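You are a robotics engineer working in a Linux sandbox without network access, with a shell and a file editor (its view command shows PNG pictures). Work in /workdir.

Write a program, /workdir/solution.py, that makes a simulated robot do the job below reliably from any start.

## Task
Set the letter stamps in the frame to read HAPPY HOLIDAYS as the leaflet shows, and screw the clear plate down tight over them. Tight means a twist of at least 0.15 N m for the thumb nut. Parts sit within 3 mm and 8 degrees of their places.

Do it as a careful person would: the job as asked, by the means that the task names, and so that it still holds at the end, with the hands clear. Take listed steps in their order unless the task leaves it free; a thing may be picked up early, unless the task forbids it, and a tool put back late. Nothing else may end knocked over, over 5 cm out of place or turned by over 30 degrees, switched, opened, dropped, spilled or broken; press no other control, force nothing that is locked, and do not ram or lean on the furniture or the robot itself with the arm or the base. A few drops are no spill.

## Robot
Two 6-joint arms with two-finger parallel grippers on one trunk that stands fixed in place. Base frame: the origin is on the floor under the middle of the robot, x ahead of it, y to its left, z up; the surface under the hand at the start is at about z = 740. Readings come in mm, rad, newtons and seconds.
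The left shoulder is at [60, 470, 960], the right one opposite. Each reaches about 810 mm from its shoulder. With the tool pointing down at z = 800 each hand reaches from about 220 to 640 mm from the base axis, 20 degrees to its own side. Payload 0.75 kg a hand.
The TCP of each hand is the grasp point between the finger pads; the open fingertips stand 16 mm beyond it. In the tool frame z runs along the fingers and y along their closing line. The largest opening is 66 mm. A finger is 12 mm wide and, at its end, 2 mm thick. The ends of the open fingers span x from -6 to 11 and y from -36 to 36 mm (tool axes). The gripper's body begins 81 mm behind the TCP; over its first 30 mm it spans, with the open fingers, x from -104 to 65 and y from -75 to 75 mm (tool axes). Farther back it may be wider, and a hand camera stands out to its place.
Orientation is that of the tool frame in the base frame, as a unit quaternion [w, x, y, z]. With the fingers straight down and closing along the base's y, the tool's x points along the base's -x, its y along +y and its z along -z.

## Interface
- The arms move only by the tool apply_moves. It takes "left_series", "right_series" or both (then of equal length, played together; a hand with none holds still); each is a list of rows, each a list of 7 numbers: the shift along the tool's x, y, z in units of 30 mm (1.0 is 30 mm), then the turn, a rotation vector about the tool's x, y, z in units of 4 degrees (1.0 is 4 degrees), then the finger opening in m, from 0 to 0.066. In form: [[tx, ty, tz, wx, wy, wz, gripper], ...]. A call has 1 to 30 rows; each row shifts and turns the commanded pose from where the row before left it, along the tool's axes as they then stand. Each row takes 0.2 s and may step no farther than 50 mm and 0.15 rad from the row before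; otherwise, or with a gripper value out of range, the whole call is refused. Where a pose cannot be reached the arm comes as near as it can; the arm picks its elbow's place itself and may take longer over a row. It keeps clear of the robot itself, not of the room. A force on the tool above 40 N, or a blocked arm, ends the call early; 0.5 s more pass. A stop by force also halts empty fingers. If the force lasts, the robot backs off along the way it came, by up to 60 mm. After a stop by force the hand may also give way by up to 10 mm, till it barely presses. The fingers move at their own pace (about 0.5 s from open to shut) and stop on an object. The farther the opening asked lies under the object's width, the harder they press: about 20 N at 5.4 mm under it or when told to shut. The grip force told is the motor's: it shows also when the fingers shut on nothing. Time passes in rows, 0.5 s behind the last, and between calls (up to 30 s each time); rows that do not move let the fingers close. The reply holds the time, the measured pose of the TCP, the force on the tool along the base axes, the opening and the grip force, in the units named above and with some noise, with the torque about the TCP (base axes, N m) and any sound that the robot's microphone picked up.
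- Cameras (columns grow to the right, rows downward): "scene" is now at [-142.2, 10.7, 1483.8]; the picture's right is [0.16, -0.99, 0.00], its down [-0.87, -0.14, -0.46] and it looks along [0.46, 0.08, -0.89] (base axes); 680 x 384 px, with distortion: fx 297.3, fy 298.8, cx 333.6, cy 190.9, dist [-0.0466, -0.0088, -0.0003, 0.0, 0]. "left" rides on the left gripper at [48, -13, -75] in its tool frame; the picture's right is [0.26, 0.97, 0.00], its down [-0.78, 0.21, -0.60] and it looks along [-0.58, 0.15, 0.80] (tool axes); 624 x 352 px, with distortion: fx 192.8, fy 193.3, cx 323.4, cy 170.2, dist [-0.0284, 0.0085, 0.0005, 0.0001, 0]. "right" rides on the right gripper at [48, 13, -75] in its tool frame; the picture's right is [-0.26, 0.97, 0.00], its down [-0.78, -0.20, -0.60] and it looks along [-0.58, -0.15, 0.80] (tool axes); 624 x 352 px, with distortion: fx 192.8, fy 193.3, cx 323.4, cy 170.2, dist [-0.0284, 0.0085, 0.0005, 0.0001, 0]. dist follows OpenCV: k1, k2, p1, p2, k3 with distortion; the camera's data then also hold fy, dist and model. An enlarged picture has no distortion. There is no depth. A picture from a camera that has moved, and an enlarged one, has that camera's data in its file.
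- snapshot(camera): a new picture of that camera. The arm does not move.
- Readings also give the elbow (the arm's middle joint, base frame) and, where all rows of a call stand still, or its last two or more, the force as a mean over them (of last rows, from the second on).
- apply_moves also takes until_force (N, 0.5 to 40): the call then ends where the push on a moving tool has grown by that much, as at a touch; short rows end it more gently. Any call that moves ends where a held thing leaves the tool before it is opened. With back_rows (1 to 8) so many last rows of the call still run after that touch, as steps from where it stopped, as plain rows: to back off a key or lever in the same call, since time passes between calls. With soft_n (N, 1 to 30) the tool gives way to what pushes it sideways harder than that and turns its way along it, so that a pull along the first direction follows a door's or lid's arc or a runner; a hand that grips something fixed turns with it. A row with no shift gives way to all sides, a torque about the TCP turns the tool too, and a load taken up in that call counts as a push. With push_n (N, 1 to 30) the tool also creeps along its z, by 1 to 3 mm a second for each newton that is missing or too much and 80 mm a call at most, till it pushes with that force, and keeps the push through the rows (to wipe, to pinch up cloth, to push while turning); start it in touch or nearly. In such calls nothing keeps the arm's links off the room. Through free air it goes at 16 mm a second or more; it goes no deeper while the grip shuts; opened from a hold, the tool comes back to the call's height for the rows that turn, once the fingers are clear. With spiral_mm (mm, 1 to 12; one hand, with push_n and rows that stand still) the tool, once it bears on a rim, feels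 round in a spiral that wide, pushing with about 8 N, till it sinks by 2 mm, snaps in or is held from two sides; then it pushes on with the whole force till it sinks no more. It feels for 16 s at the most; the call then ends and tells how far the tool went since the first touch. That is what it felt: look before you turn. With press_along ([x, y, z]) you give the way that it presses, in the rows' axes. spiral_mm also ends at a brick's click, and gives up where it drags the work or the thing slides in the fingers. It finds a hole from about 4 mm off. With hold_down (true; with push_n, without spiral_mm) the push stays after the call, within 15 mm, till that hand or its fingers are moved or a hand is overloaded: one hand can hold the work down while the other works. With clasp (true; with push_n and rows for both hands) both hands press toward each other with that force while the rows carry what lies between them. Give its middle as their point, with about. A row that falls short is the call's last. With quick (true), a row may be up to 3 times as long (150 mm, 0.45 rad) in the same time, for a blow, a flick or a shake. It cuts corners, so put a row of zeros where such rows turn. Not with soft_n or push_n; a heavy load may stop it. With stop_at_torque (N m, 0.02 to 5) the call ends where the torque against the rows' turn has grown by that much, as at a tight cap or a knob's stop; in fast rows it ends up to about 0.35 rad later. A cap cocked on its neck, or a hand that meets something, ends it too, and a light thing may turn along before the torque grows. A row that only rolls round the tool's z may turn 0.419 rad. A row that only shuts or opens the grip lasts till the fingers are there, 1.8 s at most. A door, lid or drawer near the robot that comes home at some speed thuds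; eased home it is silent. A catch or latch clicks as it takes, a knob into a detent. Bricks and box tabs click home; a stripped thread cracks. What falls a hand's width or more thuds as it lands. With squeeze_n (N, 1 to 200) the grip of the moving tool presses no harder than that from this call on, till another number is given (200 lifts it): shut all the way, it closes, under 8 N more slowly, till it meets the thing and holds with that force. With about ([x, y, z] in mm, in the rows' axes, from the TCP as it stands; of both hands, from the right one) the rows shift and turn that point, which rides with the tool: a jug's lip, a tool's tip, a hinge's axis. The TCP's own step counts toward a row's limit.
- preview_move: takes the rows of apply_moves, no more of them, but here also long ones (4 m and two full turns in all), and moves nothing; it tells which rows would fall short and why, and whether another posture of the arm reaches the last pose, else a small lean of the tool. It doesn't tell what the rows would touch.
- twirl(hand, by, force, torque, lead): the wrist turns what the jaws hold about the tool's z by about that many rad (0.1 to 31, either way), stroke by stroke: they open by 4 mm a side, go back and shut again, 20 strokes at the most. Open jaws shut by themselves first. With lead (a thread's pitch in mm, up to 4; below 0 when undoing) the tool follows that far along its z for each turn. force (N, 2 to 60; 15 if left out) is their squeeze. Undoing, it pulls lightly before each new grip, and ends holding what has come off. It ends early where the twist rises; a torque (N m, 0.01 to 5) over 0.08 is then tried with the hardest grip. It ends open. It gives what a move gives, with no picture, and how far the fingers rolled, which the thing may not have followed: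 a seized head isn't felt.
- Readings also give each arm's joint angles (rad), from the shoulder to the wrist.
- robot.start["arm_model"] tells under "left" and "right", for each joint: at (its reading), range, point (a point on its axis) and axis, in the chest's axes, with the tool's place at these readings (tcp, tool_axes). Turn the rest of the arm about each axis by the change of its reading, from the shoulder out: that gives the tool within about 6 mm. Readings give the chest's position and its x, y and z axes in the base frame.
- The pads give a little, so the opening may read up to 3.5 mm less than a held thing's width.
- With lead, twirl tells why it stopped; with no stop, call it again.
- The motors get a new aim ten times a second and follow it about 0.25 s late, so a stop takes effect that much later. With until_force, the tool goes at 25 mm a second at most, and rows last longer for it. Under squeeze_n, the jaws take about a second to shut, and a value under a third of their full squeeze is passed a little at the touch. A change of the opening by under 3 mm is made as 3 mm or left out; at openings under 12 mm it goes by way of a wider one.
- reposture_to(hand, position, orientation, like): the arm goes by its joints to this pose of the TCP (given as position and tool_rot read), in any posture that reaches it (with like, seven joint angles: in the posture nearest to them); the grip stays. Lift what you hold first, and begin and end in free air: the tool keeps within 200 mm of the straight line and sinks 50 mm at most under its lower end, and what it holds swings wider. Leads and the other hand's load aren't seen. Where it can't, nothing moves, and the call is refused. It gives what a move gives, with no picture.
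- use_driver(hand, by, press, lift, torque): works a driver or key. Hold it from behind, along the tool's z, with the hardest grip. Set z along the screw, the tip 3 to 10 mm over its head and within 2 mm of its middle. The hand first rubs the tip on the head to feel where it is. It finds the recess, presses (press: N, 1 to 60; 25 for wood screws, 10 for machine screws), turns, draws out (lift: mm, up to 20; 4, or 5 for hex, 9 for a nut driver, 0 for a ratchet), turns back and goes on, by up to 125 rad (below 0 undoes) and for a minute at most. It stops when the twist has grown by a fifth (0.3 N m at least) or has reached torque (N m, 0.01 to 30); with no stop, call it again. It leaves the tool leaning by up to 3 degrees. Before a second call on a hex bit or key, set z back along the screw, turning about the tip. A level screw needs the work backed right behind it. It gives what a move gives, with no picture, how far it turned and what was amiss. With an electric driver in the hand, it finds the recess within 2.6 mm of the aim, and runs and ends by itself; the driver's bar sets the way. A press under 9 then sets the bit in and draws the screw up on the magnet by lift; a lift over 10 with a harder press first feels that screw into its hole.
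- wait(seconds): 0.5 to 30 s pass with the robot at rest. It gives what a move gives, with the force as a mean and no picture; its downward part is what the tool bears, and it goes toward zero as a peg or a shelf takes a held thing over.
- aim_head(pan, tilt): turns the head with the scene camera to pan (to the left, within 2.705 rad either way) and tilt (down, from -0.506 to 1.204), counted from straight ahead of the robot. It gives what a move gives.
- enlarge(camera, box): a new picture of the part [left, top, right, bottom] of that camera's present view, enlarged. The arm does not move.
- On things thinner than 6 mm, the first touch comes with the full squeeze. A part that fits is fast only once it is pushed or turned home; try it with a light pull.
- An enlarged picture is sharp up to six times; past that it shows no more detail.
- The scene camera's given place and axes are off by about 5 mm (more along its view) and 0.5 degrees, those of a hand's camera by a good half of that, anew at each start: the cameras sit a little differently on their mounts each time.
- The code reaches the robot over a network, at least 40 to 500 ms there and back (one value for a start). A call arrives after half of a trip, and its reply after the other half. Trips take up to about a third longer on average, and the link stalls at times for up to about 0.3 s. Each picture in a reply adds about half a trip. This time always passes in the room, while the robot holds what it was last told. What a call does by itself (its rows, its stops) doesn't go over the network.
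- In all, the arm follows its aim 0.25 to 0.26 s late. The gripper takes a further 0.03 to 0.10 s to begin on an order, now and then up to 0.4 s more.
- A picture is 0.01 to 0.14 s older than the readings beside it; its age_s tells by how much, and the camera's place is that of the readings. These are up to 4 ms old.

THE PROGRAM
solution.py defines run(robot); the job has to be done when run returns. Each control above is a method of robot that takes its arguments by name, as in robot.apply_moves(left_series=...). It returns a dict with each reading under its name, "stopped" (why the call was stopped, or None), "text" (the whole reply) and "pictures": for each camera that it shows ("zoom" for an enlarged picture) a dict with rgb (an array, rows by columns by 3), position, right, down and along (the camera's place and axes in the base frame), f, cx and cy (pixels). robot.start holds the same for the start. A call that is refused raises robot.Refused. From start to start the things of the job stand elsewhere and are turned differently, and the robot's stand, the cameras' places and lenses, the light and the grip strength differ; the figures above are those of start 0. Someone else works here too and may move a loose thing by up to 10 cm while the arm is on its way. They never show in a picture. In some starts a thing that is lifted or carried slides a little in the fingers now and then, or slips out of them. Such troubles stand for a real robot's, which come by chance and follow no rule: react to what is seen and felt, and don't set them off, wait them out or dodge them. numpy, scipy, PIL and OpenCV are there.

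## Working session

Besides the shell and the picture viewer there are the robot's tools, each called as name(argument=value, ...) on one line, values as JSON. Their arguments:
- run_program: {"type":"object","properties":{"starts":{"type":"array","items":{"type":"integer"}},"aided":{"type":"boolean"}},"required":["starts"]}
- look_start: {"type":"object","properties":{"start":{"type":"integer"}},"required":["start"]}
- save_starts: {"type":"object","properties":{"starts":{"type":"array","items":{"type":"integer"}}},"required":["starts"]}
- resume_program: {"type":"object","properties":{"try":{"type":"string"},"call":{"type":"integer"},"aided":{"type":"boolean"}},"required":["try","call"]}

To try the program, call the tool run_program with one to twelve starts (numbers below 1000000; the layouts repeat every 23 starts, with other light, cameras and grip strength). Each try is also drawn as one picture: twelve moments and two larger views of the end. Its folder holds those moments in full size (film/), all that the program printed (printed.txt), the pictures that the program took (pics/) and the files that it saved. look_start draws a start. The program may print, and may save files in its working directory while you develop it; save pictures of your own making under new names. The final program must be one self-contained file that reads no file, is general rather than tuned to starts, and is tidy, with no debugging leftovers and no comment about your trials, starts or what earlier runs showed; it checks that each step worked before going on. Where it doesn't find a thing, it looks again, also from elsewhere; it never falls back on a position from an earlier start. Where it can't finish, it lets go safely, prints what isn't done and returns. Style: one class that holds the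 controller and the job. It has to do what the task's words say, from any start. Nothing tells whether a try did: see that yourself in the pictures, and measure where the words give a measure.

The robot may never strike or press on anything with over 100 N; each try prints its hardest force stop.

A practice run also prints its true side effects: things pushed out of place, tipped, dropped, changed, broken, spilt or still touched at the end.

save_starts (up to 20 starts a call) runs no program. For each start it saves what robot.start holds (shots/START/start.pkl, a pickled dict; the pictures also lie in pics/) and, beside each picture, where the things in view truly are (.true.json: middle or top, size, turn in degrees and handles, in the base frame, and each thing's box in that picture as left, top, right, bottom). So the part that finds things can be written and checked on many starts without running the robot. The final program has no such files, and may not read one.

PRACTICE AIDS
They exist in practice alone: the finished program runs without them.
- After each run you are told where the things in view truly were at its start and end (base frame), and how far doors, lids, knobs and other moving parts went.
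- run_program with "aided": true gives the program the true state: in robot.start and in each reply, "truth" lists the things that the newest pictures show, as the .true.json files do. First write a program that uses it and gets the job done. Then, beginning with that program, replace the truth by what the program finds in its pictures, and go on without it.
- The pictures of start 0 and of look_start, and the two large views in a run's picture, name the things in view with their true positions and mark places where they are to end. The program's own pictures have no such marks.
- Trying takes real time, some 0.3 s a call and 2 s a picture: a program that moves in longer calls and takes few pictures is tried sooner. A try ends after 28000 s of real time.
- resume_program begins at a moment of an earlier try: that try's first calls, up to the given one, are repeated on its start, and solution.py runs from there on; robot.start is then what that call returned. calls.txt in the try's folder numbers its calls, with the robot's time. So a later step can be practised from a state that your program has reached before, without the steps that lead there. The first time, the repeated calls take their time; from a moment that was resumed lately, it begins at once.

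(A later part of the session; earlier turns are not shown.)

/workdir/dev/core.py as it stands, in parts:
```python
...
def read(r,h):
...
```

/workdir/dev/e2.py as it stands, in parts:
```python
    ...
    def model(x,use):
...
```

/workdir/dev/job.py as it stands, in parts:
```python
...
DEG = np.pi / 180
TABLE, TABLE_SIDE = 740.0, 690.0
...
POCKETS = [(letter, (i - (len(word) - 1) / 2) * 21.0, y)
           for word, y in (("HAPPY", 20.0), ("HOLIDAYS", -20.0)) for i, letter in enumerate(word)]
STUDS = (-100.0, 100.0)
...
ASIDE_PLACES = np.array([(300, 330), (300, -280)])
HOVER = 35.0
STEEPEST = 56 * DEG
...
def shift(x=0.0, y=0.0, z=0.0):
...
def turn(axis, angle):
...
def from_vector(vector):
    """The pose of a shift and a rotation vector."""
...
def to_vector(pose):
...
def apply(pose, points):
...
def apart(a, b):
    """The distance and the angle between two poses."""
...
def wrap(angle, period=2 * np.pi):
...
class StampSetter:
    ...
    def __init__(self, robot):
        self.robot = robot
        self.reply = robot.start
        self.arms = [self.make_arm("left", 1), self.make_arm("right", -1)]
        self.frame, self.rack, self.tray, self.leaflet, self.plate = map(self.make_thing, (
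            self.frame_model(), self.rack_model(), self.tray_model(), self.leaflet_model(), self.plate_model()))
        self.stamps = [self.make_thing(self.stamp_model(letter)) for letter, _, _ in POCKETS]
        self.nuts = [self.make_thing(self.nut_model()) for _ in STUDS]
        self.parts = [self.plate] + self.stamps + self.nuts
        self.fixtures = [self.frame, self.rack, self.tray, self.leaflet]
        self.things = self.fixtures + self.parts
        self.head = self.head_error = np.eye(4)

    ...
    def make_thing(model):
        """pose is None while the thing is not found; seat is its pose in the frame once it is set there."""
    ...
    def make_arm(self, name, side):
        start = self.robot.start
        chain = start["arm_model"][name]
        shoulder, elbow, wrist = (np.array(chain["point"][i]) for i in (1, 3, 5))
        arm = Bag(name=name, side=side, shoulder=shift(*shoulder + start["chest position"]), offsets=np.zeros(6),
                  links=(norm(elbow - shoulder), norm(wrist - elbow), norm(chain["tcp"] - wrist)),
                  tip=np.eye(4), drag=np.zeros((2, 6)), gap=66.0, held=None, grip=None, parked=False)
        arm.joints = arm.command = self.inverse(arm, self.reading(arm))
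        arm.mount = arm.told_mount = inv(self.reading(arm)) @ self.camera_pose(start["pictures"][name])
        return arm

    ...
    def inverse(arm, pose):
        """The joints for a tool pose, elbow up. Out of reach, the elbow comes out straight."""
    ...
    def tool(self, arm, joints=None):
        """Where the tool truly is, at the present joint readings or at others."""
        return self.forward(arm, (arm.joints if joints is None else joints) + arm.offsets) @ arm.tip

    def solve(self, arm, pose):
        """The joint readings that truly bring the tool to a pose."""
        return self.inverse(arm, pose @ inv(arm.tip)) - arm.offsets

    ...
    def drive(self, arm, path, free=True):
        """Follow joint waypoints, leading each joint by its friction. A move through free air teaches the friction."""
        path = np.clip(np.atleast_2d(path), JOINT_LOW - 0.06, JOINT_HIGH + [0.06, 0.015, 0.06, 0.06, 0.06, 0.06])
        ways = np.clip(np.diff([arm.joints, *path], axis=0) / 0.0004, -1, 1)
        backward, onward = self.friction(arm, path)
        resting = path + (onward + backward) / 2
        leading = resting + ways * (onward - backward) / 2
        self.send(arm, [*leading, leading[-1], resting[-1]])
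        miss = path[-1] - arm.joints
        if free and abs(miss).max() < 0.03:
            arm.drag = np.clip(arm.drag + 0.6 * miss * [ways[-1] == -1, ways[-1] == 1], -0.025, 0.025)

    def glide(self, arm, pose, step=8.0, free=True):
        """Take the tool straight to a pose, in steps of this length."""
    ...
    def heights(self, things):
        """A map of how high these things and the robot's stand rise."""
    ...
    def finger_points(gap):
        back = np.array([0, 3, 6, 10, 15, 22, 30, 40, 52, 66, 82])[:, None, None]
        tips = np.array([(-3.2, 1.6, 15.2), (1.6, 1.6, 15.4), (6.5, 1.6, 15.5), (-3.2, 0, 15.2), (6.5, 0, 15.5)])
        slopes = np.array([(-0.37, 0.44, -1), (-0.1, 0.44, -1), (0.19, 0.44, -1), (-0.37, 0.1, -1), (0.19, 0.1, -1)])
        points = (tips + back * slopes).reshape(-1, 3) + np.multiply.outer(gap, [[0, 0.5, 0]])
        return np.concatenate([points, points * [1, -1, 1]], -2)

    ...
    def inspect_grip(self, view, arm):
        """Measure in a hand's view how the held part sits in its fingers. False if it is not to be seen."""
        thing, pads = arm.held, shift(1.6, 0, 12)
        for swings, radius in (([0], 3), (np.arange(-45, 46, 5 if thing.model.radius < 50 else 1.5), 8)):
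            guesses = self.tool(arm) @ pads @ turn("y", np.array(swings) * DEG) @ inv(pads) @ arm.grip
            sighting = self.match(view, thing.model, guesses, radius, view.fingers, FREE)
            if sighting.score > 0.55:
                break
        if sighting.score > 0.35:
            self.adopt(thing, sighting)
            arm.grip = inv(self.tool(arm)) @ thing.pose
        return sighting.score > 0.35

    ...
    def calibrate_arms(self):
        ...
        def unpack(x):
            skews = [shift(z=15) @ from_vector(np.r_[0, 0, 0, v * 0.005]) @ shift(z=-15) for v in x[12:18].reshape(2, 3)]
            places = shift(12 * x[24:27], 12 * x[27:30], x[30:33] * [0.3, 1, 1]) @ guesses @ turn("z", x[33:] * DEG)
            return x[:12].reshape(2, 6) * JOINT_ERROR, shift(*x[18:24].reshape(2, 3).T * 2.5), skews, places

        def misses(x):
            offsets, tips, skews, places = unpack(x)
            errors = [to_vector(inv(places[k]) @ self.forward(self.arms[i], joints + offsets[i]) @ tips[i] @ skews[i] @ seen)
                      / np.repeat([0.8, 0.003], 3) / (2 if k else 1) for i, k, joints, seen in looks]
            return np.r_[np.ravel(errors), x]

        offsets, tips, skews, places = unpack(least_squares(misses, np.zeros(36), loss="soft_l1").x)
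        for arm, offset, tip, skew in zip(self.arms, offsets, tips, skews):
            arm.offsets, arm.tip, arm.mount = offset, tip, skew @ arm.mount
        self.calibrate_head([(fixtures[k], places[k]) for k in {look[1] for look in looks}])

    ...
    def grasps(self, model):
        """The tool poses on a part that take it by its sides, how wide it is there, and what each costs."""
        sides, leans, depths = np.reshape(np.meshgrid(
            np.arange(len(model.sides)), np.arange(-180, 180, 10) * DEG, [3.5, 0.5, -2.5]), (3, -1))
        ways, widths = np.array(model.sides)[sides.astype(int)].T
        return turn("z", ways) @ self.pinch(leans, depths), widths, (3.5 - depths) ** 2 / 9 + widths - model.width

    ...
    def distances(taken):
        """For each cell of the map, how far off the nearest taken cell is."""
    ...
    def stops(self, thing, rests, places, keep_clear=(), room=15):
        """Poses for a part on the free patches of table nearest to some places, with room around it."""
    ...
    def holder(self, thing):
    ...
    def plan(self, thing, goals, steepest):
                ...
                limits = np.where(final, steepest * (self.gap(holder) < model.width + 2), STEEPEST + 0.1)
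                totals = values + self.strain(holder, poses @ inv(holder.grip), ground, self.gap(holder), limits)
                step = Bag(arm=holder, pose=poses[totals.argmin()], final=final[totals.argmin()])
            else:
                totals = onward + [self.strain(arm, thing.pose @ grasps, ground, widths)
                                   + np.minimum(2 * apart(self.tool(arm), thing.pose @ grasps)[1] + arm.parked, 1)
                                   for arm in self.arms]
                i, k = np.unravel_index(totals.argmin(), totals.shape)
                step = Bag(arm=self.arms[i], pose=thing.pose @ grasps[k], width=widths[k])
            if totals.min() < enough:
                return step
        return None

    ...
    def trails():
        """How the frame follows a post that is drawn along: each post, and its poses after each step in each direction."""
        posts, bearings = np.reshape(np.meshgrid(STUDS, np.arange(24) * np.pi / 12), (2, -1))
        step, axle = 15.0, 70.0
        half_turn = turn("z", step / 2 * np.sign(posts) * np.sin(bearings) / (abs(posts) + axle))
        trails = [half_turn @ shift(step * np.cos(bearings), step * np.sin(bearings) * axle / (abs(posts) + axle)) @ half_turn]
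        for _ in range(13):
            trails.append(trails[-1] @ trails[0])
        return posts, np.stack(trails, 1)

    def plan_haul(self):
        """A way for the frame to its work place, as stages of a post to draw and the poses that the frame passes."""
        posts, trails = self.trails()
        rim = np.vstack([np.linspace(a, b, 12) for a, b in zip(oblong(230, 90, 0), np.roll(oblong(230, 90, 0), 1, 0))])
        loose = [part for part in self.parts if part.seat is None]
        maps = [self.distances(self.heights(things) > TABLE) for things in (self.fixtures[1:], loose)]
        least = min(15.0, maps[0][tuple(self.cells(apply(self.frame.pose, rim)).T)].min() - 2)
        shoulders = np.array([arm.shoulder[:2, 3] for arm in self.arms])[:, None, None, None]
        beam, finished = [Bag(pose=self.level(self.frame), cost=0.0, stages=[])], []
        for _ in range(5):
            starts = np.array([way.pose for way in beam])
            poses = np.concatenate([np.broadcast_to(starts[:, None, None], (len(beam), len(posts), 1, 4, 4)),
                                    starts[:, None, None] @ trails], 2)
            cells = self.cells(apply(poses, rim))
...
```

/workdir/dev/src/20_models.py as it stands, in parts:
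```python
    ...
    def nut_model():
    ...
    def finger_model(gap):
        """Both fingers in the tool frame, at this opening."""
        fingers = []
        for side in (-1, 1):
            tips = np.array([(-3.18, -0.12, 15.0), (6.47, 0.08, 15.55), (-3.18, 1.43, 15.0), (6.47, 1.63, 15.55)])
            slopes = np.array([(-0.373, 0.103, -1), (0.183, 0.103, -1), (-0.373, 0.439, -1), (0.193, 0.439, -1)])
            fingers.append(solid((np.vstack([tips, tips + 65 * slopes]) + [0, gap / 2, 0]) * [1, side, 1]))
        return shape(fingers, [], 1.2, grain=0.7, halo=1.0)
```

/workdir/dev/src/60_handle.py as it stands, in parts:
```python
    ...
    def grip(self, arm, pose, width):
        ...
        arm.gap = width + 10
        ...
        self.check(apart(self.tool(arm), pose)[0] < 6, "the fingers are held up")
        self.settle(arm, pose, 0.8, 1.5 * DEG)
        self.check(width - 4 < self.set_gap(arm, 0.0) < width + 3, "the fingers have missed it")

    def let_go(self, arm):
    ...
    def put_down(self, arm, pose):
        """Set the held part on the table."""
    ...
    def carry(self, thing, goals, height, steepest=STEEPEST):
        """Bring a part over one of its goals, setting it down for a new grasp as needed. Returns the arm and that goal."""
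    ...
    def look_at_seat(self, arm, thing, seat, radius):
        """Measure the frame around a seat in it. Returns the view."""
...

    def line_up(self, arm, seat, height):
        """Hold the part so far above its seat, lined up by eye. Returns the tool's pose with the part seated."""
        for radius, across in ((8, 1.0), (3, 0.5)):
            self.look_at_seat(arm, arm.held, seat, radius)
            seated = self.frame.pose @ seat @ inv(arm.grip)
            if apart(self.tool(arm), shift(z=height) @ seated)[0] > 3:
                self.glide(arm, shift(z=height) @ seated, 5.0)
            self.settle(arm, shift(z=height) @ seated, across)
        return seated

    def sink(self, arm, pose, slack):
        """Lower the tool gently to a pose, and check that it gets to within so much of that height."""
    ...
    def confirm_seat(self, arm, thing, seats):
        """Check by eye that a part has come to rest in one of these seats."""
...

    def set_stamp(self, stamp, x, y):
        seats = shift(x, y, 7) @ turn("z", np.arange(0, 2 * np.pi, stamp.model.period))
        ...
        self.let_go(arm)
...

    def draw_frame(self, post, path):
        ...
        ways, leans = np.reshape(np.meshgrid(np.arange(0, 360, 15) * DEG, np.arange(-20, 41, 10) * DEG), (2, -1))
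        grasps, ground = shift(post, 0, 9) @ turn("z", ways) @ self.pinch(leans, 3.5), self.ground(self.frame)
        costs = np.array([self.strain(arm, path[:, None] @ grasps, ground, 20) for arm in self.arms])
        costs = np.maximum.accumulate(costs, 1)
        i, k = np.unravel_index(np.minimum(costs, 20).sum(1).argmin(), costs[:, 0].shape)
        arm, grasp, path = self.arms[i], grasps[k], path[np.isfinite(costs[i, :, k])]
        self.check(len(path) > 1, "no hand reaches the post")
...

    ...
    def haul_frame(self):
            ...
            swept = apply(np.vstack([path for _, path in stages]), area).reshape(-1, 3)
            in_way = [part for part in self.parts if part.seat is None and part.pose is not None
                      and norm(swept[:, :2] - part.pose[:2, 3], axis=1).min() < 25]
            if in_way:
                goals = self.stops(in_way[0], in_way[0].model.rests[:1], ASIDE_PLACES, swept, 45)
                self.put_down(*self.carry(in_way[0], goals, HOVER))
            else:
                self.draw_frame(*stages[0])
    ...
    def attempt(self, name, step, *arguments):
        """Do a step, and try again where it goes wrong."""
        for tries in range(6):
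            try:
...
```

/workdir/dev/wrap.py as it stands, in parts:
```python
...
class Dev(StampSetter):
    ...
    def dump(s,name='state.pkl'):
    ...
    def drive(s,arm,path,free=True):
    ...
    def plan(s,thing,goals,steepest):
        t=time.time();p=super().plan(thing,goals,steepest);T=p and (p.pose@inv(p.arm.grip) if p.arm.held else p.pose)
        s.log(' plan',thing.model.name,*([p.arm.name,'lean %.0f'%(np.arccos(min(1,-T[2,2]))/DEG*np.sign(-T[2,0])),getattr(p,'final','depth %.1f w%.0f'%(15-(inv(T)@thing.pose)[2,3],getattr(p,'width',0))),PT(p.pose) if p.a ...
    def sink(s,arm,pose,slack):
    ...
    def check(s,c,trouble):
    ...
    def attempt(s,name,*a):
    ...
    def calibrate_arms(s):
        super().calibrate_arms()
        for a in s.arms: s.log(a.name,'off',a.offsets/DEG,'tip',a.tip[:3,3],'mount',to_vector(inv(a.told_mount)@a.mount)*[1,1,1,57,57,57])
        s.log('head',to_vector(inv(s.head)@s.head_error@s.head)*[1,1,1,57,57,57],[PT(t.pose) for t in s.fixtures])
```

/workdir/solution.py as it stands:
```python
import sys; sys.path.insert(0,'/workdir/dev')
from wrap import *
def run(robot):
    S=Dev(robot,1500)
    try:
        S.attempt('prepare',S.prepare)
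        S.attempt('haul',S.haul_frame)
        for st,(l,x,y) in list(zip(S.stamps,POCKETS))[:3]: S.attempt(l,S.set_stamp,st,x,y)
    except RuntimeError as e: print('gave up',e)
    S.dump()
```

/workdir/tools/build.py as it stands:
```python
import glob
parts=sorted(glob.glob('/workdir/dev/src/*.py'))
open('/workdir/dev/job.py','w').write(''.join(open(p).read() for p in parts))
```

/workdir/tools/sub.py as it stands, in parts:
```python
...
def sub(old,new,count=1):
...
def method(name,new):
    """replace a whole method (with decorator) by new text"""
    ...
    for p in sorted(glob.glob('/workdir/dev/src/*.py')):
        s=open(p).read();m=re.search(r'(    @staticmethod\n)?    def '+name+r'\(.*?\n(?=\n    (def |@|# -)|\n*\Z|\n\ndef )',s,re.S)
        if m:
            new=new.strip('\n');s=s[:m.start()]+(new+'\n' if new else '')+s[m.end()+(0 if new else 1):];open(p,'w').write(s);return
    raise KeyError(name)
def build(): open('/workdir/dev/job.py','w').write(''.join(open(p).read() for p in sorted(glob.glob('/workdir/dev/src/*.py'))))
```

```bash
cd /workdir && python3 - <<'E'
import sys; sys.path.insert(0,'tools')
from sub import *
# fold the tip into the finger model
sub("tip=np.eye(4), drag=","drag=")
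sub(" + arm.offsets) @ arm.tip"," + arm.offsets)")
sub("self.inverse(arm, pose @ inv(arm.tip)) - arm.offsets","self.inverse(arm, pose) - arm.offsets")
sub("[(-3.2, 1.6, 15.2), (1.6, 1.6, 15.4), (6.5, 1.6, 15.5), (-3.2, 0, 15.2), (6.5, 0, 15.5)]","[(-1.6, 1.6, 16.5), (3.2, 1.6, 16.7), (8.1, 1.6, 16.9), (-1.6, 0, 16.5), (8.1, 0, 16.9)]")
sub("[(-3.18, -0.12, 15.0), (6.47, 0.08, 15.55), (-3.18, 1.43, 15.0), (6.47, 1.63, 15.55)]","[(-1.5, -0.12, 16.35), (8.15, 0.08, 16.9), (-1.5, 1.43, 16.35), (8.15, 1.63, 16.9)]")
sub("thing, pads = arm.held, shift(1.6, 0, 12)","thing, pads = arm.held, shift(3, 0, 13)")
sub("""            skews = [shift(z=15) @ from_vector(np.r_[0, 0, 0, v * 0.005]) @ shift(z=-15) for v in x[12:18].reshape(2, 3)]
""","""            skews = [shift(z=15) @ from_vector(v * np.repeat([0.7, 0.005], 3)) @ shift(z=-15) for v in x[12:24].reshape(2, 6)]
""")
sub("JOINT_ERROR, shift(*x[18:24].reshape(2, 3).T * 2.5), skews, places","JOINT_ERROR, skews, places")
sub("offsets, tips, skews, places = unpack(x)","offsets, skews, places = unpack(x)")
sub(" @ tips[i] @ skews[i] @ seen)"," @ skews[i] @ seen)")
sub("""        offsets, tips, skews, places = unpack(least_squares(misses, np.zeros(36), loss="soft_l1").x)
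        for arm, offset, tip, skew in zip(self.arms, offsets, tips, skews):
            arm.offsets, arm.tip, arm.mount = offset, tip, skew @ arm.mount
""","""        offsets, skews, places = unpack(least_squares(misses, np.zeros(36), loss="soft_l1").x)
        for arm, offset, skew in zip(self.arms, offsets, skews):
            arm.offsets, arm.mount = offset, skew @ arm.mount
""")
method("pinch",'''
    @staticmethod
    def pinch(lean, depth, aside=3.2):
        """The tool on a point, leaning about its closing line, with the fingertips so far beyond the point.

        The middle of the pads lies aside of the axis that the tool rolls about.
        """
        return turn("y", np.pi - lean) @ shift(-aside, 0, depth - 16.5)
''')
sub("""        return turn("z", ways) @ self.pinch(leans, depths), widths,""","""        poses = turn("z", ways) @ self.pinch(leans, depths, 0.0 if model is self.nuts[0].model else 3.2)
        return poses, widths,""")
sub("""        self.nuts = [self.make_thing(self.nut_model()) for _ in STUDS]
""","""        self.nuts = [self.make_thing(model) for model in [self.nut_model()] * len(STUDS)]
""")
sub("""        if free and abs(miss).max() < 0.03:
            arm.drag = np.clip(arm.drag + 0.6 * miss * [ways[-1] == -1, ways[-1] == 1], -0.025, 0.025)
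""","""        if free and abs(miss).max() < 0.03:
            arm.drag += 0.35 * np.clip(miss, -0.008, 0.008) * [ways[-1] == -1, ways[-1] == 1]
""")
method("settle",'''
    def settle(self, arm, pose, across, twist=0.8 * DEG):
        """Correct the tool in free air, with the least turn of the joints, till it stands at a pose or nearly."""
        tolerance = np.array([across, across, 2.5 * across, 0.8 * DEG, 0.8 * DEG, twist])
        for _ in range(6):
            tools = self.tool(arm, arm.joints + 1e-4 * np.eye(7, 6, -1))
            misses = np.c_[(pose - tools)[:, :3] @ [0, 0, 25, 1], to_vector(pose @ inv(tools))[:, 3:]] / tolerance
            if max(norm(misses[0, :3]), norm(misses[0, 3:])) < 1:
                break
            slopes = (misses[0] - misses[1:]) / 1e-4
            self.drive(arm, arm.joints + np.linalg.solve(slopes @ slopes.T + np.eye(6) / 0.02 ** 2, slopes @ misses[0]))
''')
sub("step = Bag(arm=self.arms[i], pose=thing.pose @ grasps[k], width=widths[k])","step = Bag(arm=self.arms[i], pose=thing.pose @ grasps[k], width=widths[k], cost=totals.min())")
method("line_up",'''
    def line_up(self, arm, seat, height):
        """Hold the part so far above its seat, lined up by eye. Returns the tool's pose with the part seated."""
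        for radius, across in ((8, 1.0), (3, 0.5)):
            self.look_at_seat(arm, arm.held, seat, radius)
            seated = self.frame.pose @ seat @ inv(arm.grip)
            if apart(self.tool(arm), shift(z=height) @ seated)[0] > 3:
                self.glide(arm, shift(z=height) @ seated, 5.0)
            self.settle(arm, shift(z=height) @ seated, across, 0.6 * across / arm.held.model.radius)
        return seated
''')
sub("        self.settle(arm, pose, 0.8, 1.5 * DEG)\n","        self.settle(arm, pose, 0.8)\n")
method("set_stamp",'''
    def set_aside(self, part, keep_clear):
        goals = self.stops(part, part.model.rests[:1], ASIDE_PLACES, keep_clear, 45)
        self.put_down(*self.carry(part, goals, HOVER))

    def choose(self, parts, goals, steepest=STEEPEST):
        """The loose one of these parts that is easiest to bring to a goal. Its neighbours are moved if need be."""
        for _ in range(4):
            loose = [part for part in parts if part.seat is None and part.pose is not None]
            self.check(loose, "it is not to be found")
            for part in loose:
                if self.holder(part):
                    return part
            steps = [self.plan(part, goals, steepest) for part in loose]
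            if any(steps):
                return loose[np.argmin([step.cost if step else np.inf for step in steps])]
            others = [part for part in self.parts if part.seat is None and part.pose is not None and part is not loose[0]
                      and norm(part.corners_gap(loose[0])) < 50]
            self.check(others, "no grasp leads to its place")
            self.set_aside(others[0], loose[0].pose[:3, 3])
        self.check(False, "no grasp leads to its place")

    def set_stamp(self, letter, x, y):
        stamps = [stamp for stamp in self.stamps if stamp.model.name[-1] == letter]
        seats = shift(x, y, 7) @ turn("z", np.arange(0, 2 * np.pi, stamps[0].model.period))
        stamp = self.choose(stamps, self.frame.pose @ seats)
        arm, goal = self.carry(stamp, self.frame.pose @ seats, 16 + 25)
        seated = self.line_up(arm, inv(self.frame.pose) @ goal, 16 + 3)
        self.sink(arm, shift(z=9) @ seated, 4.5)
        self.sink(arm, shift(z=-1.5) @ seated, 6)
        self.let_go(arm)
        self.confirm_seat(arm, stamp, seats)

    def set_plate(self):
        seats = shift(z=14 + 18) @ turn("z", [0, np.pi])
        arm, goal = self.carry(self.choose([self.plate], self.frame.pose @ seats), self.frame.pose @ seats, 16 + 15)
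        seated = self.line_up(arm, inv(self.frame.pose) @ goal, 16 + 4)
        self.sink(arm, shift(z=9) @ seated, 4.5)
        self.sink(arm, shift(z=-1.5) @ seated, 6)
        self.let_go(arm)
        self.confirm_seat(arm, self.plate, seats)
''')
sub("""            others = [part for part in self.parts if part.seat is None and part.pose is not None and part is not loose[0]
                      and norm(part.corners_gap(loose[0])) < 50]
            self.check(others, "no grasp leads to its place")
            self.set_aside(others[0], loose[0].pose[:3, 3])
""","""            near = sorted(self.loose_parts(), key=lambda part: apart(part.pose, loose[0].pose)[0] - part.model.radius)
            near = [part for part in near[:3] if part is not loose[0]
                    and self.plan(part, self.aside_poses(part, loose[0].pose[:3, 3]), STEEPEST)]
            self.check(near, "no grasp leads to its place")
            self.set_aside(near[0], loose[0].pose[:3, 3])
""")
sub("""    def set_aside(self, part, keep_clear):
        goals = self.stops(part, part.model.rests[:1], ASIDE_PLACES, keep_clear, 45)
        self.put_down(*self.carry(part, goals, HOVER))
""","""    def loose_parts(self):
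        return [part for part in self.parts if part.seat is None and part.pose is not None]

    def aside_poses(self, part, keep_clear):
        return self.stops(part, part.model.rests[:1], ASIDE_PLACES, keep_clear, 45)

    def set_aside(self, part, keep_clear):
        self.put_down(*self.carry(part, self.aside_poses(part, keep_clear), HOVER))
""")
sub("""            in_way = [part for part in self.parts if part.seat is None and part.pose is not None
                      and norm(swept[:, :2] - part.pose[:2, 3], axis=1).min() < 25]
            if in_way:
                goals = self.stops(in_way[0], in_way[0].model.rests[:1], ASIDE_PLACES, swept, 45)
                self.put_down(*self.carry(in_way[0], goals, HOVER))
""","""            in_way = [part for part in self.loose_parts() if norm(swept[:, :2] - part.pose[:2, 3], axis=1).min() < 25]
            if in_way:
                self.set_aside(in_way[0], swept)
""")
sub("""        loose = [part for part in self.parts if part.seat is None]
        maps = [self.distances(self.heights(things) > TABLE) for things in (self.fixtures[1:], loose)]""","""        maps = [self.distances(self.heights(things) > TABLE) for things in (self.fixtures[1:], self.loose_parts())]""")
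sub("shift(post, 0, 9) @ turn","shift(post, 0, 7.5) @ turn")
sub("""        i, k = np.unravel_index(np.minimum(costs, 20).sum(1).argmin(), costs[:, 0].shape)
""","""        pull = np.diff(apply(path[[0, -1]], [post, 0, 0])[:, 0], axis=0)[0]
        sideways = abs((path[len(path) // 2] @ grasps)[:, :3, 0] @ pull / norm(pull))
        i, k = np.unravel_index((np.minimum(costs, 20).mean(1) + 2 * sideways).argmin(), costs[:, 0].shape)
""")
sub("step, axle = 15.0, 70.0","step, axle = 15.0, 80.0")
build()
s=open('dev/wrap.py').read()
s=s.replace("'tip',a.tip[:3,3],","").replace("15-(inv(T)@thing.pose)","16.5-(inv(T)@thing.pose)")
open('dev/wrap.py','w').write(s)
open('solution.py','w').write('''import sys; sys.path.insert(0,'/workdir/dev')
from wrap import *
def run(robot):
    S=Dev(robot,3000)
    try:
        S.attempt('prepare',S.prepare)
        S.attempt('haul',S.haul_frame)
        for l,x,y in POCKETS: S.attempt(l,S.set_stamp,l,x,y)
        S.attempt('plate',S.set_plate)
    except RuntimeError as e: print('gave up',e)
    S.dump()
''')
E
sed -i 's/for tries in range(6):/for tries in range(4):/' dev/src/60_handle.py && python3 tools/build.py; sed -n 1,40p dev/p1.py; cat dev/p2.py | head -50
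```

```text
from dv import *
def offline(s):
    class R: start=load(f'/workdir/shots/{s}/start.pkl')
    S=StampSetter(R)
    for t,p in zip(S.things,load(f'/workdir/dev/lay{s}.pkl')): t.pose=p
    if S.tray.pose is None: S.tray.pose=shift(-33,0,0)@shift(*S.plate.pose[:2,3],748)@turn('z',-np.pi/2+wrap(heading(S.plate.pose)+np.pi/2,np.pi))
    return S
def top(S):
    h=S.heights(S.things);im=np.clip(255-(h-740)*4,60,255).astype(np.uint8);return cv2.cvtColor(im,8)
if __name__=='__main__':
    ims=[]
    for s in range(12):
        S=offline(s);t=time.time();st=S.plan_haul();im=top(S)
        print(s,'%.1fs'%(time.time()-t),[(p,len(q)-1) for p,q in st],st[-1][1][-1][:2,3],'%.0f'%(heading(st[-1][1][-1])/DEG),S.off_work_place(st[-1][1][-1]))
        for k,(p,q) in enumerate(st):
            col=[(255,0,0),(0,160,0),(0,0,255),(255,0,255),(0,200,200)][k]
            cv2.polylines(im,[np.int32(S.cells(apply(q[-1],oblong(230,90,0)))[:,::-1])],True,col,1)
            cv2.polylines(im,[np.int32(S.cells((q@shift(p))[:,:3,3])[:,::-1])],False,col,2)
        ims.append(im[110:520,340:1020][::-1,::-1].copy())
    grid(ims,3)
from p1 import *
def desc(S,arm,T): return f"{arm.name[0]}{np.arccos(-T[2,2])/DEG*np.sign(-T[2,0]+1e-9):.0f}"
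for s in map(int,sys.argv[1:]):
    S=offline(s);t0=time.time()
    for a in S.arms: a.parked=True
    st=S.plan_haul();S.frame.pose=st[-1][1][-1];out=[]
    area = np.reshape(np.meshgrid(np.linspace(-115, 115, 24), np.linspace(-45, 45, 10), [0]), (3, -1)).T
    swept = apply(np.vstack([path for _, path in st]), area).reshape(-1, 3)
    def sim(th,goals,steep=56*DEG):
        o=th.model.name[-1]+':'
        for _ in range(5):
            p=S.plan(th,goals,steep)
            if not p: return o+'NONE'
            a=p.arm;T=p.pose;a.grip=inv(T)@th.pose;o+=desc(S,a,T)+('' if a.grip[2,3]<12 else 'd%.0f'%(15-a.grip[2,3]))+'*'*int(p.width>th.model.width);a.held=th;S.reply[a.name+'_finger_gap']=p.width-1
            p=S.plan(th,goals,steep);a.held=None;th.pose=p.pose;o+=('>'+desc(S,a,p.pose@inv(a.grip))[1:] if abs(a.grip[2,2]*0+(p.pose@inv(a.grip))[2,2]-T[2,2])>.01 else '')+('' if p.final else f'@{p.pose[0,3]:.0f},{p.pose[1,3]:.0f} ')
            if p.final: return o
        return o+'LOOP'
    F=S.frame.pose;S.frame.pose=st[0][1][0]
    for part in S.parts:
        if norm(swept[:, :2] - part.pose[:2, 3], axis=1).min() < 25: out.append('clear '+sim(part,S.stops(part,part.model.rests[:1],ASIDE_PLACES,swept,45)))
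    S.frame.pose=F
    for th,(l,x,y) in zip(S.stamps,POCKETS):
        out.append(sim(th,F@shift(x,y,7)@turn('z',np.arange(0,2*np.pi,th.model.period))))
    S.plate.pose[2,3]=778
    out.append(sim(S.plate,F@shift(z=32)@turn('z',np.array([0,np.pi]))))
    for th,x in zip(S.nuts,STUDS): out.append(sim(th,F@shift(x,0,39.7)@turn('z',np.arange(12)*np.pi/6),3*DEG))
    print(s,f'{time.time()-t0:.0f}s',len(st),'|'.join(out),flush=True)
```

run_program(starts=[0,2], aided=true)

```text
start 0: the program ran to its end; ended at 483 s after 242 calls; force stops 0; side effects: none; picture: runs/016_start0/film.png
truly, at the start (base frame, mm): stamp frame middle [495.0, -1.0, 764.0], turned 164.0 degrees; red letter stamp middle [661.0, 150.0, 755.0], turned 31.0 degrees; red letter stamp middle [600.0, 304.0, 764.0], turned -90.0 degrees; blue letter stamp middle [600.0, 256.0, 764.0], turned -90.0 degrees; green letter stamp middle [386.0, 215.0, 755.0], turned -171.0 degrees; green letter stamp middle [679.0, 273.0, 755.0], turned 100.0 degrees; yellow letter stamp middle [550.0, 304.0, 764.0], turned -90.0 degrees; purple letter stamp middle [550.0, 256.0, 764.0], turned -90.0 degrees; orange letter stamp middle [667.0, 380.0, 755.0], turned -149.0 degrees; pink letter stamp middle [432.0, 238.0, 755.0], turned -82.0 degrees; pink letter stamp middle [500.0, 304.0, 764.0], turned -90.0 degrees; teal letter stamp middle [500.0, 256.0, 764.0], turned -90.0 degrees; brown letter stamp middle [438.0, 326.0, 755.0], turned -163.0 degrees; brown letter stamp middle [271.0, -247.0, 755.0], turned 67.0 degrees; clear keeper plate middle [563.0, -254.0, 774.0], turned -89.0 degrees; thumb nut middle [374.0, -160.0, 747.0], turned 15.0 degrees
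truly, at the end (base frame, mm): stamp frame middle [338.0, 58.0, 764.0], turned 99.0 degrees; red letter stamp middle [661.0, 150.0, 755.0], turned 31.0 degrees; red letter stamp middle [322.0, 34.0, 757.0], turned 99.0 degrees; blue letter stamp middle [600.0, 256.0, 764.0], turned -90.0 degrees; green letter stamp middle [325.0, 14.0, 757.0], turned 99.0 degrees; green letter stamp middle [679.0, 273.0, 755.0], turned 100.0 degrees; yellow letter stamp middle [550.0, 304.0, 764.0], turned -90.0 degrees; purple letter stamp middle [550.0, 256.0, 764.0], turned -90.0 degrees; orange letter stamp middle [667.0, 380.0, 755.0], turned -149.0 degrees; pink letter stamp middle [319.0, 55.0, 757.0], turned 99.0 degrees; pink letter stamp middle [339.0, 262.0, 755.0], turned 1.0 degrees; teal letter stamp middle [500.0, 256.0, 764.0], turned -90.0 degrees; brown letter stamp middle [438.0, 326.0, 755.0], turned -163.0 degrees; brown letter stamp middle [271.0, -247.0, 755.0], turned 67.0 degrees; clear keeper plate middle [563.0, -254.0, 774.0], turned -89.0 degrees; thumb nut middle [374.0, -160.0, 747.0], turned 15.0 degrees
P: it does not sit right
P: it does not go down
P: it does not go down
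P: the fingers are held up
gave up P: the fingers are held up

start 2: the program ran to its end; ended at 908 s after 535 calls; force stops 0; side effects: none; picture: runs/016_start2/film.png
truly, at the start (base frame, mm): stamp frame middle [511.0, 9.0, 764.0], turned -135.0 degrees; red letter stamp middle [527.0, 151.0, 755.0], turned 10.0 degrees; red letter stamp middle [600.0, 304.0, 764.0], turned -90.0 degrees; blue letter stamp middle [600.0, 256.0, 764.0], turned -90.0 degrees; green letter stamp middle [676.0, 232.0, 755.0], turned -46.0 degrees; green letter stamp middle [391.0, 246.0, 755.0], turned -71.0 degrees; yellow letter stamp middle [550.0, 304.0, 764.0], turned -90.0 degrees; purple letter stamp middle [550.0, 256.0, 764.0], turned -90.0 degrees; orange letter stamp middle [658.0, 108.0, 755.0], turned -20.0 degrees; pink letter stamp middle [611.0, 150.0, 755.0], turned -73.0 degrees; pink letter stamp middle [500.0, 304.0, 764.0], turned -90.0 degrees; teal letter stamp middle [500.0, 256.0, 764.0], turned -90.0 degrees; brown letter stamp middle [462.0, 437.0, 755.0], turned -149.0 degrees; brown letter stamp middle [686.0, -255.0, 755.0], turned -153.0 degrees; clear keeper plate middle [580.0, -240.0, 774.0], turned -90.0 degrees; thumb nut middle [424.0, -336.0, 747.0], turned 172.0 degrees
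truly, at the end (base frame, mm): stamp frame middle [338.0, 62.0, 764.0], turned -96.0 degrees; red letter stamp middle [360.0, 80.0, 757.0], turned -95.0 degrees; red letter stamp middle [315.0, 32.0, 757.0], turned -95.0 degrees; blue letter stamp middle [317.0, 53.0, 757.0], turned -96.0 degrees; green letter stamp middle [326.0, 137.0, 757.0], turned -96.0 degrees; green letter stamp middle [362.0, 102.0, 757.0], turned -96.0 degrees; yellow letter stamp middle [319.0, 74.0, 757.0], turned 85.0 degrees; purple letter stamp middle [321.0, 95.0, 757.0], turned -95.0 degrees; orange letter stamp middle [324.0, 116.0, 757.0], turned 85.0 degrees; pink letter stamp middle [356.0, 39.0, 757.0], turned -96.0 degrees; pink letter stamp middle [358.0, 59.0, 757.0], turned -95.0 degrees; teal letter stamp middle [311.0, -10.0, 757.0], turned -95.0 degrees; brown letter stamp middle [354.0, 18.0, 757.0], turned -95.0 degrees; brown letter stamp middle [313.0, 11.0, 757.0], turned -97.0 degrees; clear keeper plate middle [338.0, 63.0, 786.0], turned -96.0 degrees; thumb nut middle [670.0, -183.0, 747.0], turned -141.0 degrees
O: it does not go down
O: it does not go down
L: it is not to be seen in the fingers
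S: it does not go down
plate: it does not go down
```

```bash
cd /workdir && grep -n -B14 -A3 "TROUBLE" runs/016_start0/log.txt | cut -c1-190 | head -90
```

```text
114-[155 328s]  plan stamp P left lean -1 True [319.7, 53.0, 764.3] y98.4 t0.0 [-1.04, -0.64, 1.22, 0.06, 1.0, 0.46] 0.0s
115-[157 336s]   m43 stamp P 0.71 [320.0, 54.9, 804.4] y97.3 t1.0 d [0.2, -0.5, -1.4] 1.5 v [0.0, -12.3, -10.7, -13.4] TRUE [318.0, 57.0, 797.0] 99.0
116-[157 336s]   grip True [2.1, 0.1, 14.2] moved [-0.6, 0.1, 1.3] [0.4, 0.9, 1.2]
117-[157 336s]   m44 frame 0.76 [340.3, 56.3, 757.2] y98.3 t0.0 d [0.8, 0.4, -0.3] 0.0 TRUE [339.0, 58.0, 764.0] 99.0
118-[159 340s]   settle 1 [0.7, -0.4, 2.3] -> [-0.5, 0.9, -0.2] 0.17
119-[160 340s]   m45 stamp P 0.75 [321.4, 53.1, 783.9] y98.9 t0.1 d [-0.0, 0.1, 0.3] 0.4 v [0.0, -13.2, -10.8, -13.6] TRUE [320.0, 55.0, 777.0] 100.0
120-[160 340s]   grip True [2.2, 0.1, 13.9] moved [0.1, -0.0, -0.3] [0.0, -0.2, -0.4]
121-[160 340s]   m46 frame 0.74 [340.2, 56.2, 757.1] y98.4 t0.0 d [-0.1, -0.1, -0.4] 1.6 TRUE [339.0, 58.0, 764.0] 99.0
122-[162 343s]   settle 2 [-1.0, 0.1, -0.8] -> [-0.1, 0.5, -0.4] 0.20
123-[163 345s]   sink miss [-1.3, 0.2, 0.3] F [-1.6, 1.6, -1.2]
124-[164 347s]   sink miss [-0.7, 0.1, 1.8] F [-2.3, 3.1, 0.6]
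125-[165 349s]   gap 28 28.1 0.0
126-[167 351s]   m47 frame 0.74 [340.3, 56.3, 757.0] y98.3 t0.0 d [0.1, 0.2, -0.5] 1.4 TRUE [338.0, 58.0, 764.0] 99.0
127-[167 351s]   m48 stamp P 0.72 [320.3, 54.2, 766.2] y98.7 t1.9 d [0.7, 0.8, 1.8] 2.1 v [0.0, -14.9, -11.7, -14.8] TRUE [319.0, 56.0, 757.0] 99.0
128:[167 351s] !!! TROUBLE it does not sit right
129-[168 352s]   gap 39 38.9 0.0
130-[169 355s]  plan stamp P left lean 2 depth 3.5 w18  [-1.03, -0.67, 1.27, 0.04, 0.94, 0.48] 0.0s
131-[169 355s]  plan stamp P left lean -0 depth 3.5 w18  [-0.38, -0.71, 1.34, 0.05, 0.95, 1.28] 0.0s
--
135-[172 360s]   settle 0 [-0.3, 0.3, -0.3] -> [-0.3, 0.3, -0.3] 0.14
136-[173 363s]   settle 0 [0.4, -0.0, 1.1] -> [0.4, -0.0, 1.1] 0.33
137-[174 364s]   gap 0.0 17.3 20.0
138-[176 366s]   m50 stamp P 0.69 [504.6, 301.9, 807.1] y-90.3 t1.0 d [0.3, -0.6, -0.1] 0.7 v [0.0, -20.8, -16.4, -19.4] TRUE [502.0, 304.0, 799.0] -90.0
139-[176 366s]   grip True [3.0, 0.1, 12.0] moved [-0.5, 0.3, 0.1] [0.2, -0.4, -0.6]
140-[176 366s]  plan stamp P left lean -0 True [320.5, 53.4, 764.0] y98.3 t0.0 [-1.02, -0.66, 1.27, 0.05, 0.96, -2.65] 0.0s
141-[179 376s]   m51 stamp P 0.75 [322.1, 54.4, 803.7] y97.7 t0.6 d [-0.2, 0.4, -1.3] 0.9 v [0.0, -11.7, -5.9, -10.1] TRUE [321.0, 57.0, 797.0] 98.0
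142-[179 376s]   grip True [2.6, 0.2, 13.3] moved [-0.4, 0.2, 1.3] [0.7, 0.3, 0.6]
143-[179 376s]   m52 frame 0.83 [339.5, 56.2, 757.4] y98.3 t0.0 d [-0.8, -0.2, -0.1] 0.0 TRUE [338.0, 58.0, 764.0] 99.0
144-[186 387s]   settle 6 [-2.4, 1.3, -9.8] -> [-1.9, 1.4, -5.0] 1.00
145-[187 387s]   m53 stamp P 0.72 [321.9, 52.5, 793.8] y97.9 t0.4 d [-0.1, 0.9, 5.2] 1.4 v [0.0, -15.5, -8.6, -13.1] TRUE [321.0, 55.0, 787.0] 99.0
146-[187 387s]   grip True [1.7, 0.3, 8.1] moved [-0.8, 0.0, -5.2] [-0.1, -1.4, 0.4]
147-[187 387s]   m54 frame 0.81 [339.5, 56.2, 757.3] y98.3 t0.0 d [0.1, 0.1, -0.2] 1.5 TRUE [338.0, 58.0, 764.0] 99.0
148-[189 391s]   settle 1 [-0.9, 0.1, -2.0] -> [0.1, -0.4, -0.7] 0.33
149:[190 393s] !!! TROUBLE it does not go down
150-[190 393s]   sink miss [1.0, -2.2, 6.5] F [1.2, -2.6, 13.3]
151-[191 395s]  plan stamp P left lean -2 False [340.0, 260.0, 763.0] y0.0 t0.0 [-0.65, -0.96, 1.88, 0.04, 0.68, -0.58] 0.6s
152-[193 401s]   m55 stamp P 0.27 [338.2, 263.8, 791.1] y-0.3 t1.4 d [2.7, 0.1, 1.8] 3.1 v [-4.9, -8.4, 0.0, -3.3] TRUE [334.0, 265.0, 796.0] 1.0
--
161-[210 428s]   settle 2 [2.7, -1.2, 5.1] -> [0.1, -0.3, 1.2] 0.18
162-[211 429s]   gap 0.0 17.3 19.8
163-[213 431s]   m58 stamp P 0.72 [335.7, 261.9, 797.2] y0.5 t0.7 d [0.8, 0.1, -2.0] 1.2 v [0.0, -21.5, -14.8, -20.4] TRUE [334.0, 263.0, 790.0] 1.0
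164-[213 431s]   grip True [2.6, 0.3, 14.0] moved [-0.7, 0.1, 2.0] [-0.2, 1.2, 0.1]
165-[213 431s]  plan stamp P left lean 1 True [319.7, 53.3, 764.3] y98.3 t0.0 [-1.03, -0.65, 1.24, 0.07, 1.0, -2.69] 0.0s
166-[215 437s]   m59 stamp P 0.83 [319.0, 55.0, 798.5] y97.9 t0.4 d [0.0, 0.1, -0.2] 1.1 v [0.0, -10.5, -7.0, -9.7] TRUE [318.0, 57.0, 792.0] 99.0
167-[215 437s]   grip True [2.5, 0.2, 14.2] moved [-0.1, -0.0, 0.2] [0.7, 0.6, 0.6]
168-[215 437s]   m60 frame 0.82 [339.4, 56.3, 757.2] y98.3 t0.0 d [-0.1, 0.0, -0.3] 0.0 TRUE [338.0, 58.0, 764.0] 99.0
169-[222 448s]   settle 6 [-1.3, 4.3, -8.5] -> [-0.7, 1.3, -2.5] 0.48
170-[223 448s]   m61 stamp P 0.35 [319.4, 55.6, 786.2] y98.4 t2.5 d [-1.3, 4.0, 0.1] 2.2 v [0.0, -5.7, -2.3, -3.1] TRUE [320.0, 55.0, 787.0] 99.0
171-[223 448s]   m62 stamp P 0.72 [320.8, 52.4, 794.3] y98.9 t0.4 d [0.0, 0.8, 8.3] 0.8 v [0.0, -14.7, -10.7, -14.7] TRUE [320.0, 55.0, 787.0] 99.0
172-[223 448s]   grip True [1.6, 0.1, 5.9] moved [-0.9, -0.1, -8.3] [0.2, -0.4, -0.6]
173-[223 448s]   m63 frame 0.80 [339.5, 56.0, 757.4] y98.3 t0.0 d [0.1, -0.3, -0.1] 1.5 TRUE [338.0, 58.0, 764.0] 99.0
174-[229 457s]   settle 5 [-0.2, -1.8, 1.4] -> [0.4, -0.3, 0.4] 0.08
175:[230 459s] !!! TROUBLE it does not go down
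176-[230 459s]   sink miss [0.4, -1.6, 8.8] F [-3.0, 2.7, 12.4]
177-[231 461s]  plan stamp P left lean 2 False [340.0, 260.0, 763.0] y0.0 t0.0 [-0.67, -0.97, 1.91, 0.09, 0.62, -0.63] 0.7s
178-[233 467s]   m64 stamp P 0.13 [342.4, 266.5, 787.2] y1.4 t3.9 d [4.4, 1.9, -3.0] 4.0 v [-2.7, -4.1, -2.1, 0.0] TRUE [337.0, 266.0, 796.0] 1.0
179-[233 467s]   m65 stamp P 0.64 [340.4, 264.6, 801.6] y0.1 t12.5 d [2.3, -0.0, 11.4] 11.5 v [0.0, -21.0, -16.4, -20.2] TRUE [337.0, 266.0, 796.0] 1.0
180-[233 467s]   grip True [-0.8, 0.4, -5.5] moved [-2.4, 0.2, -11.4] [0.5, 11.5, 0.2]
181-[235 471s]   settle 1 [1.1, -1.4, 4.4] -> [0.4, 0.6, 1.1] 0.21
182-[237 474s]   gap 25 23.0 0.0
183-[238 476s]  plan stamp P left lean 0 depth 3.5 w18  [-0.65, -0.98, 1.9, 0.05, 0.66, -0.58] 0.0s
184-[240 479s]   m66 stamp P 0.70 [340.6, 260.4, 763.3] y-0.1 t0.5 d [0.0, 0.3, 0.3] 0.5 v [0.0, -20.9, -13.5, -18.2] TRUE [339.0, 262.0, 755.0] 1.0
185-[240 479s]  plan stamp P left lean -0 depth 3.5 w18  [-0.65, -0.98, 1.9, 0.04, 0.66, -0.56] 0.0s
186-[241 481s]   settle 0 [-1.1, 0.4, -0.2] -> [-1.1, 0.4, -0.2] 0.16
187:[242 483s] !!! TROUBLE the fingers are held up
188:[242 483s] !!! TROUBLE P: the fingers are held up
```

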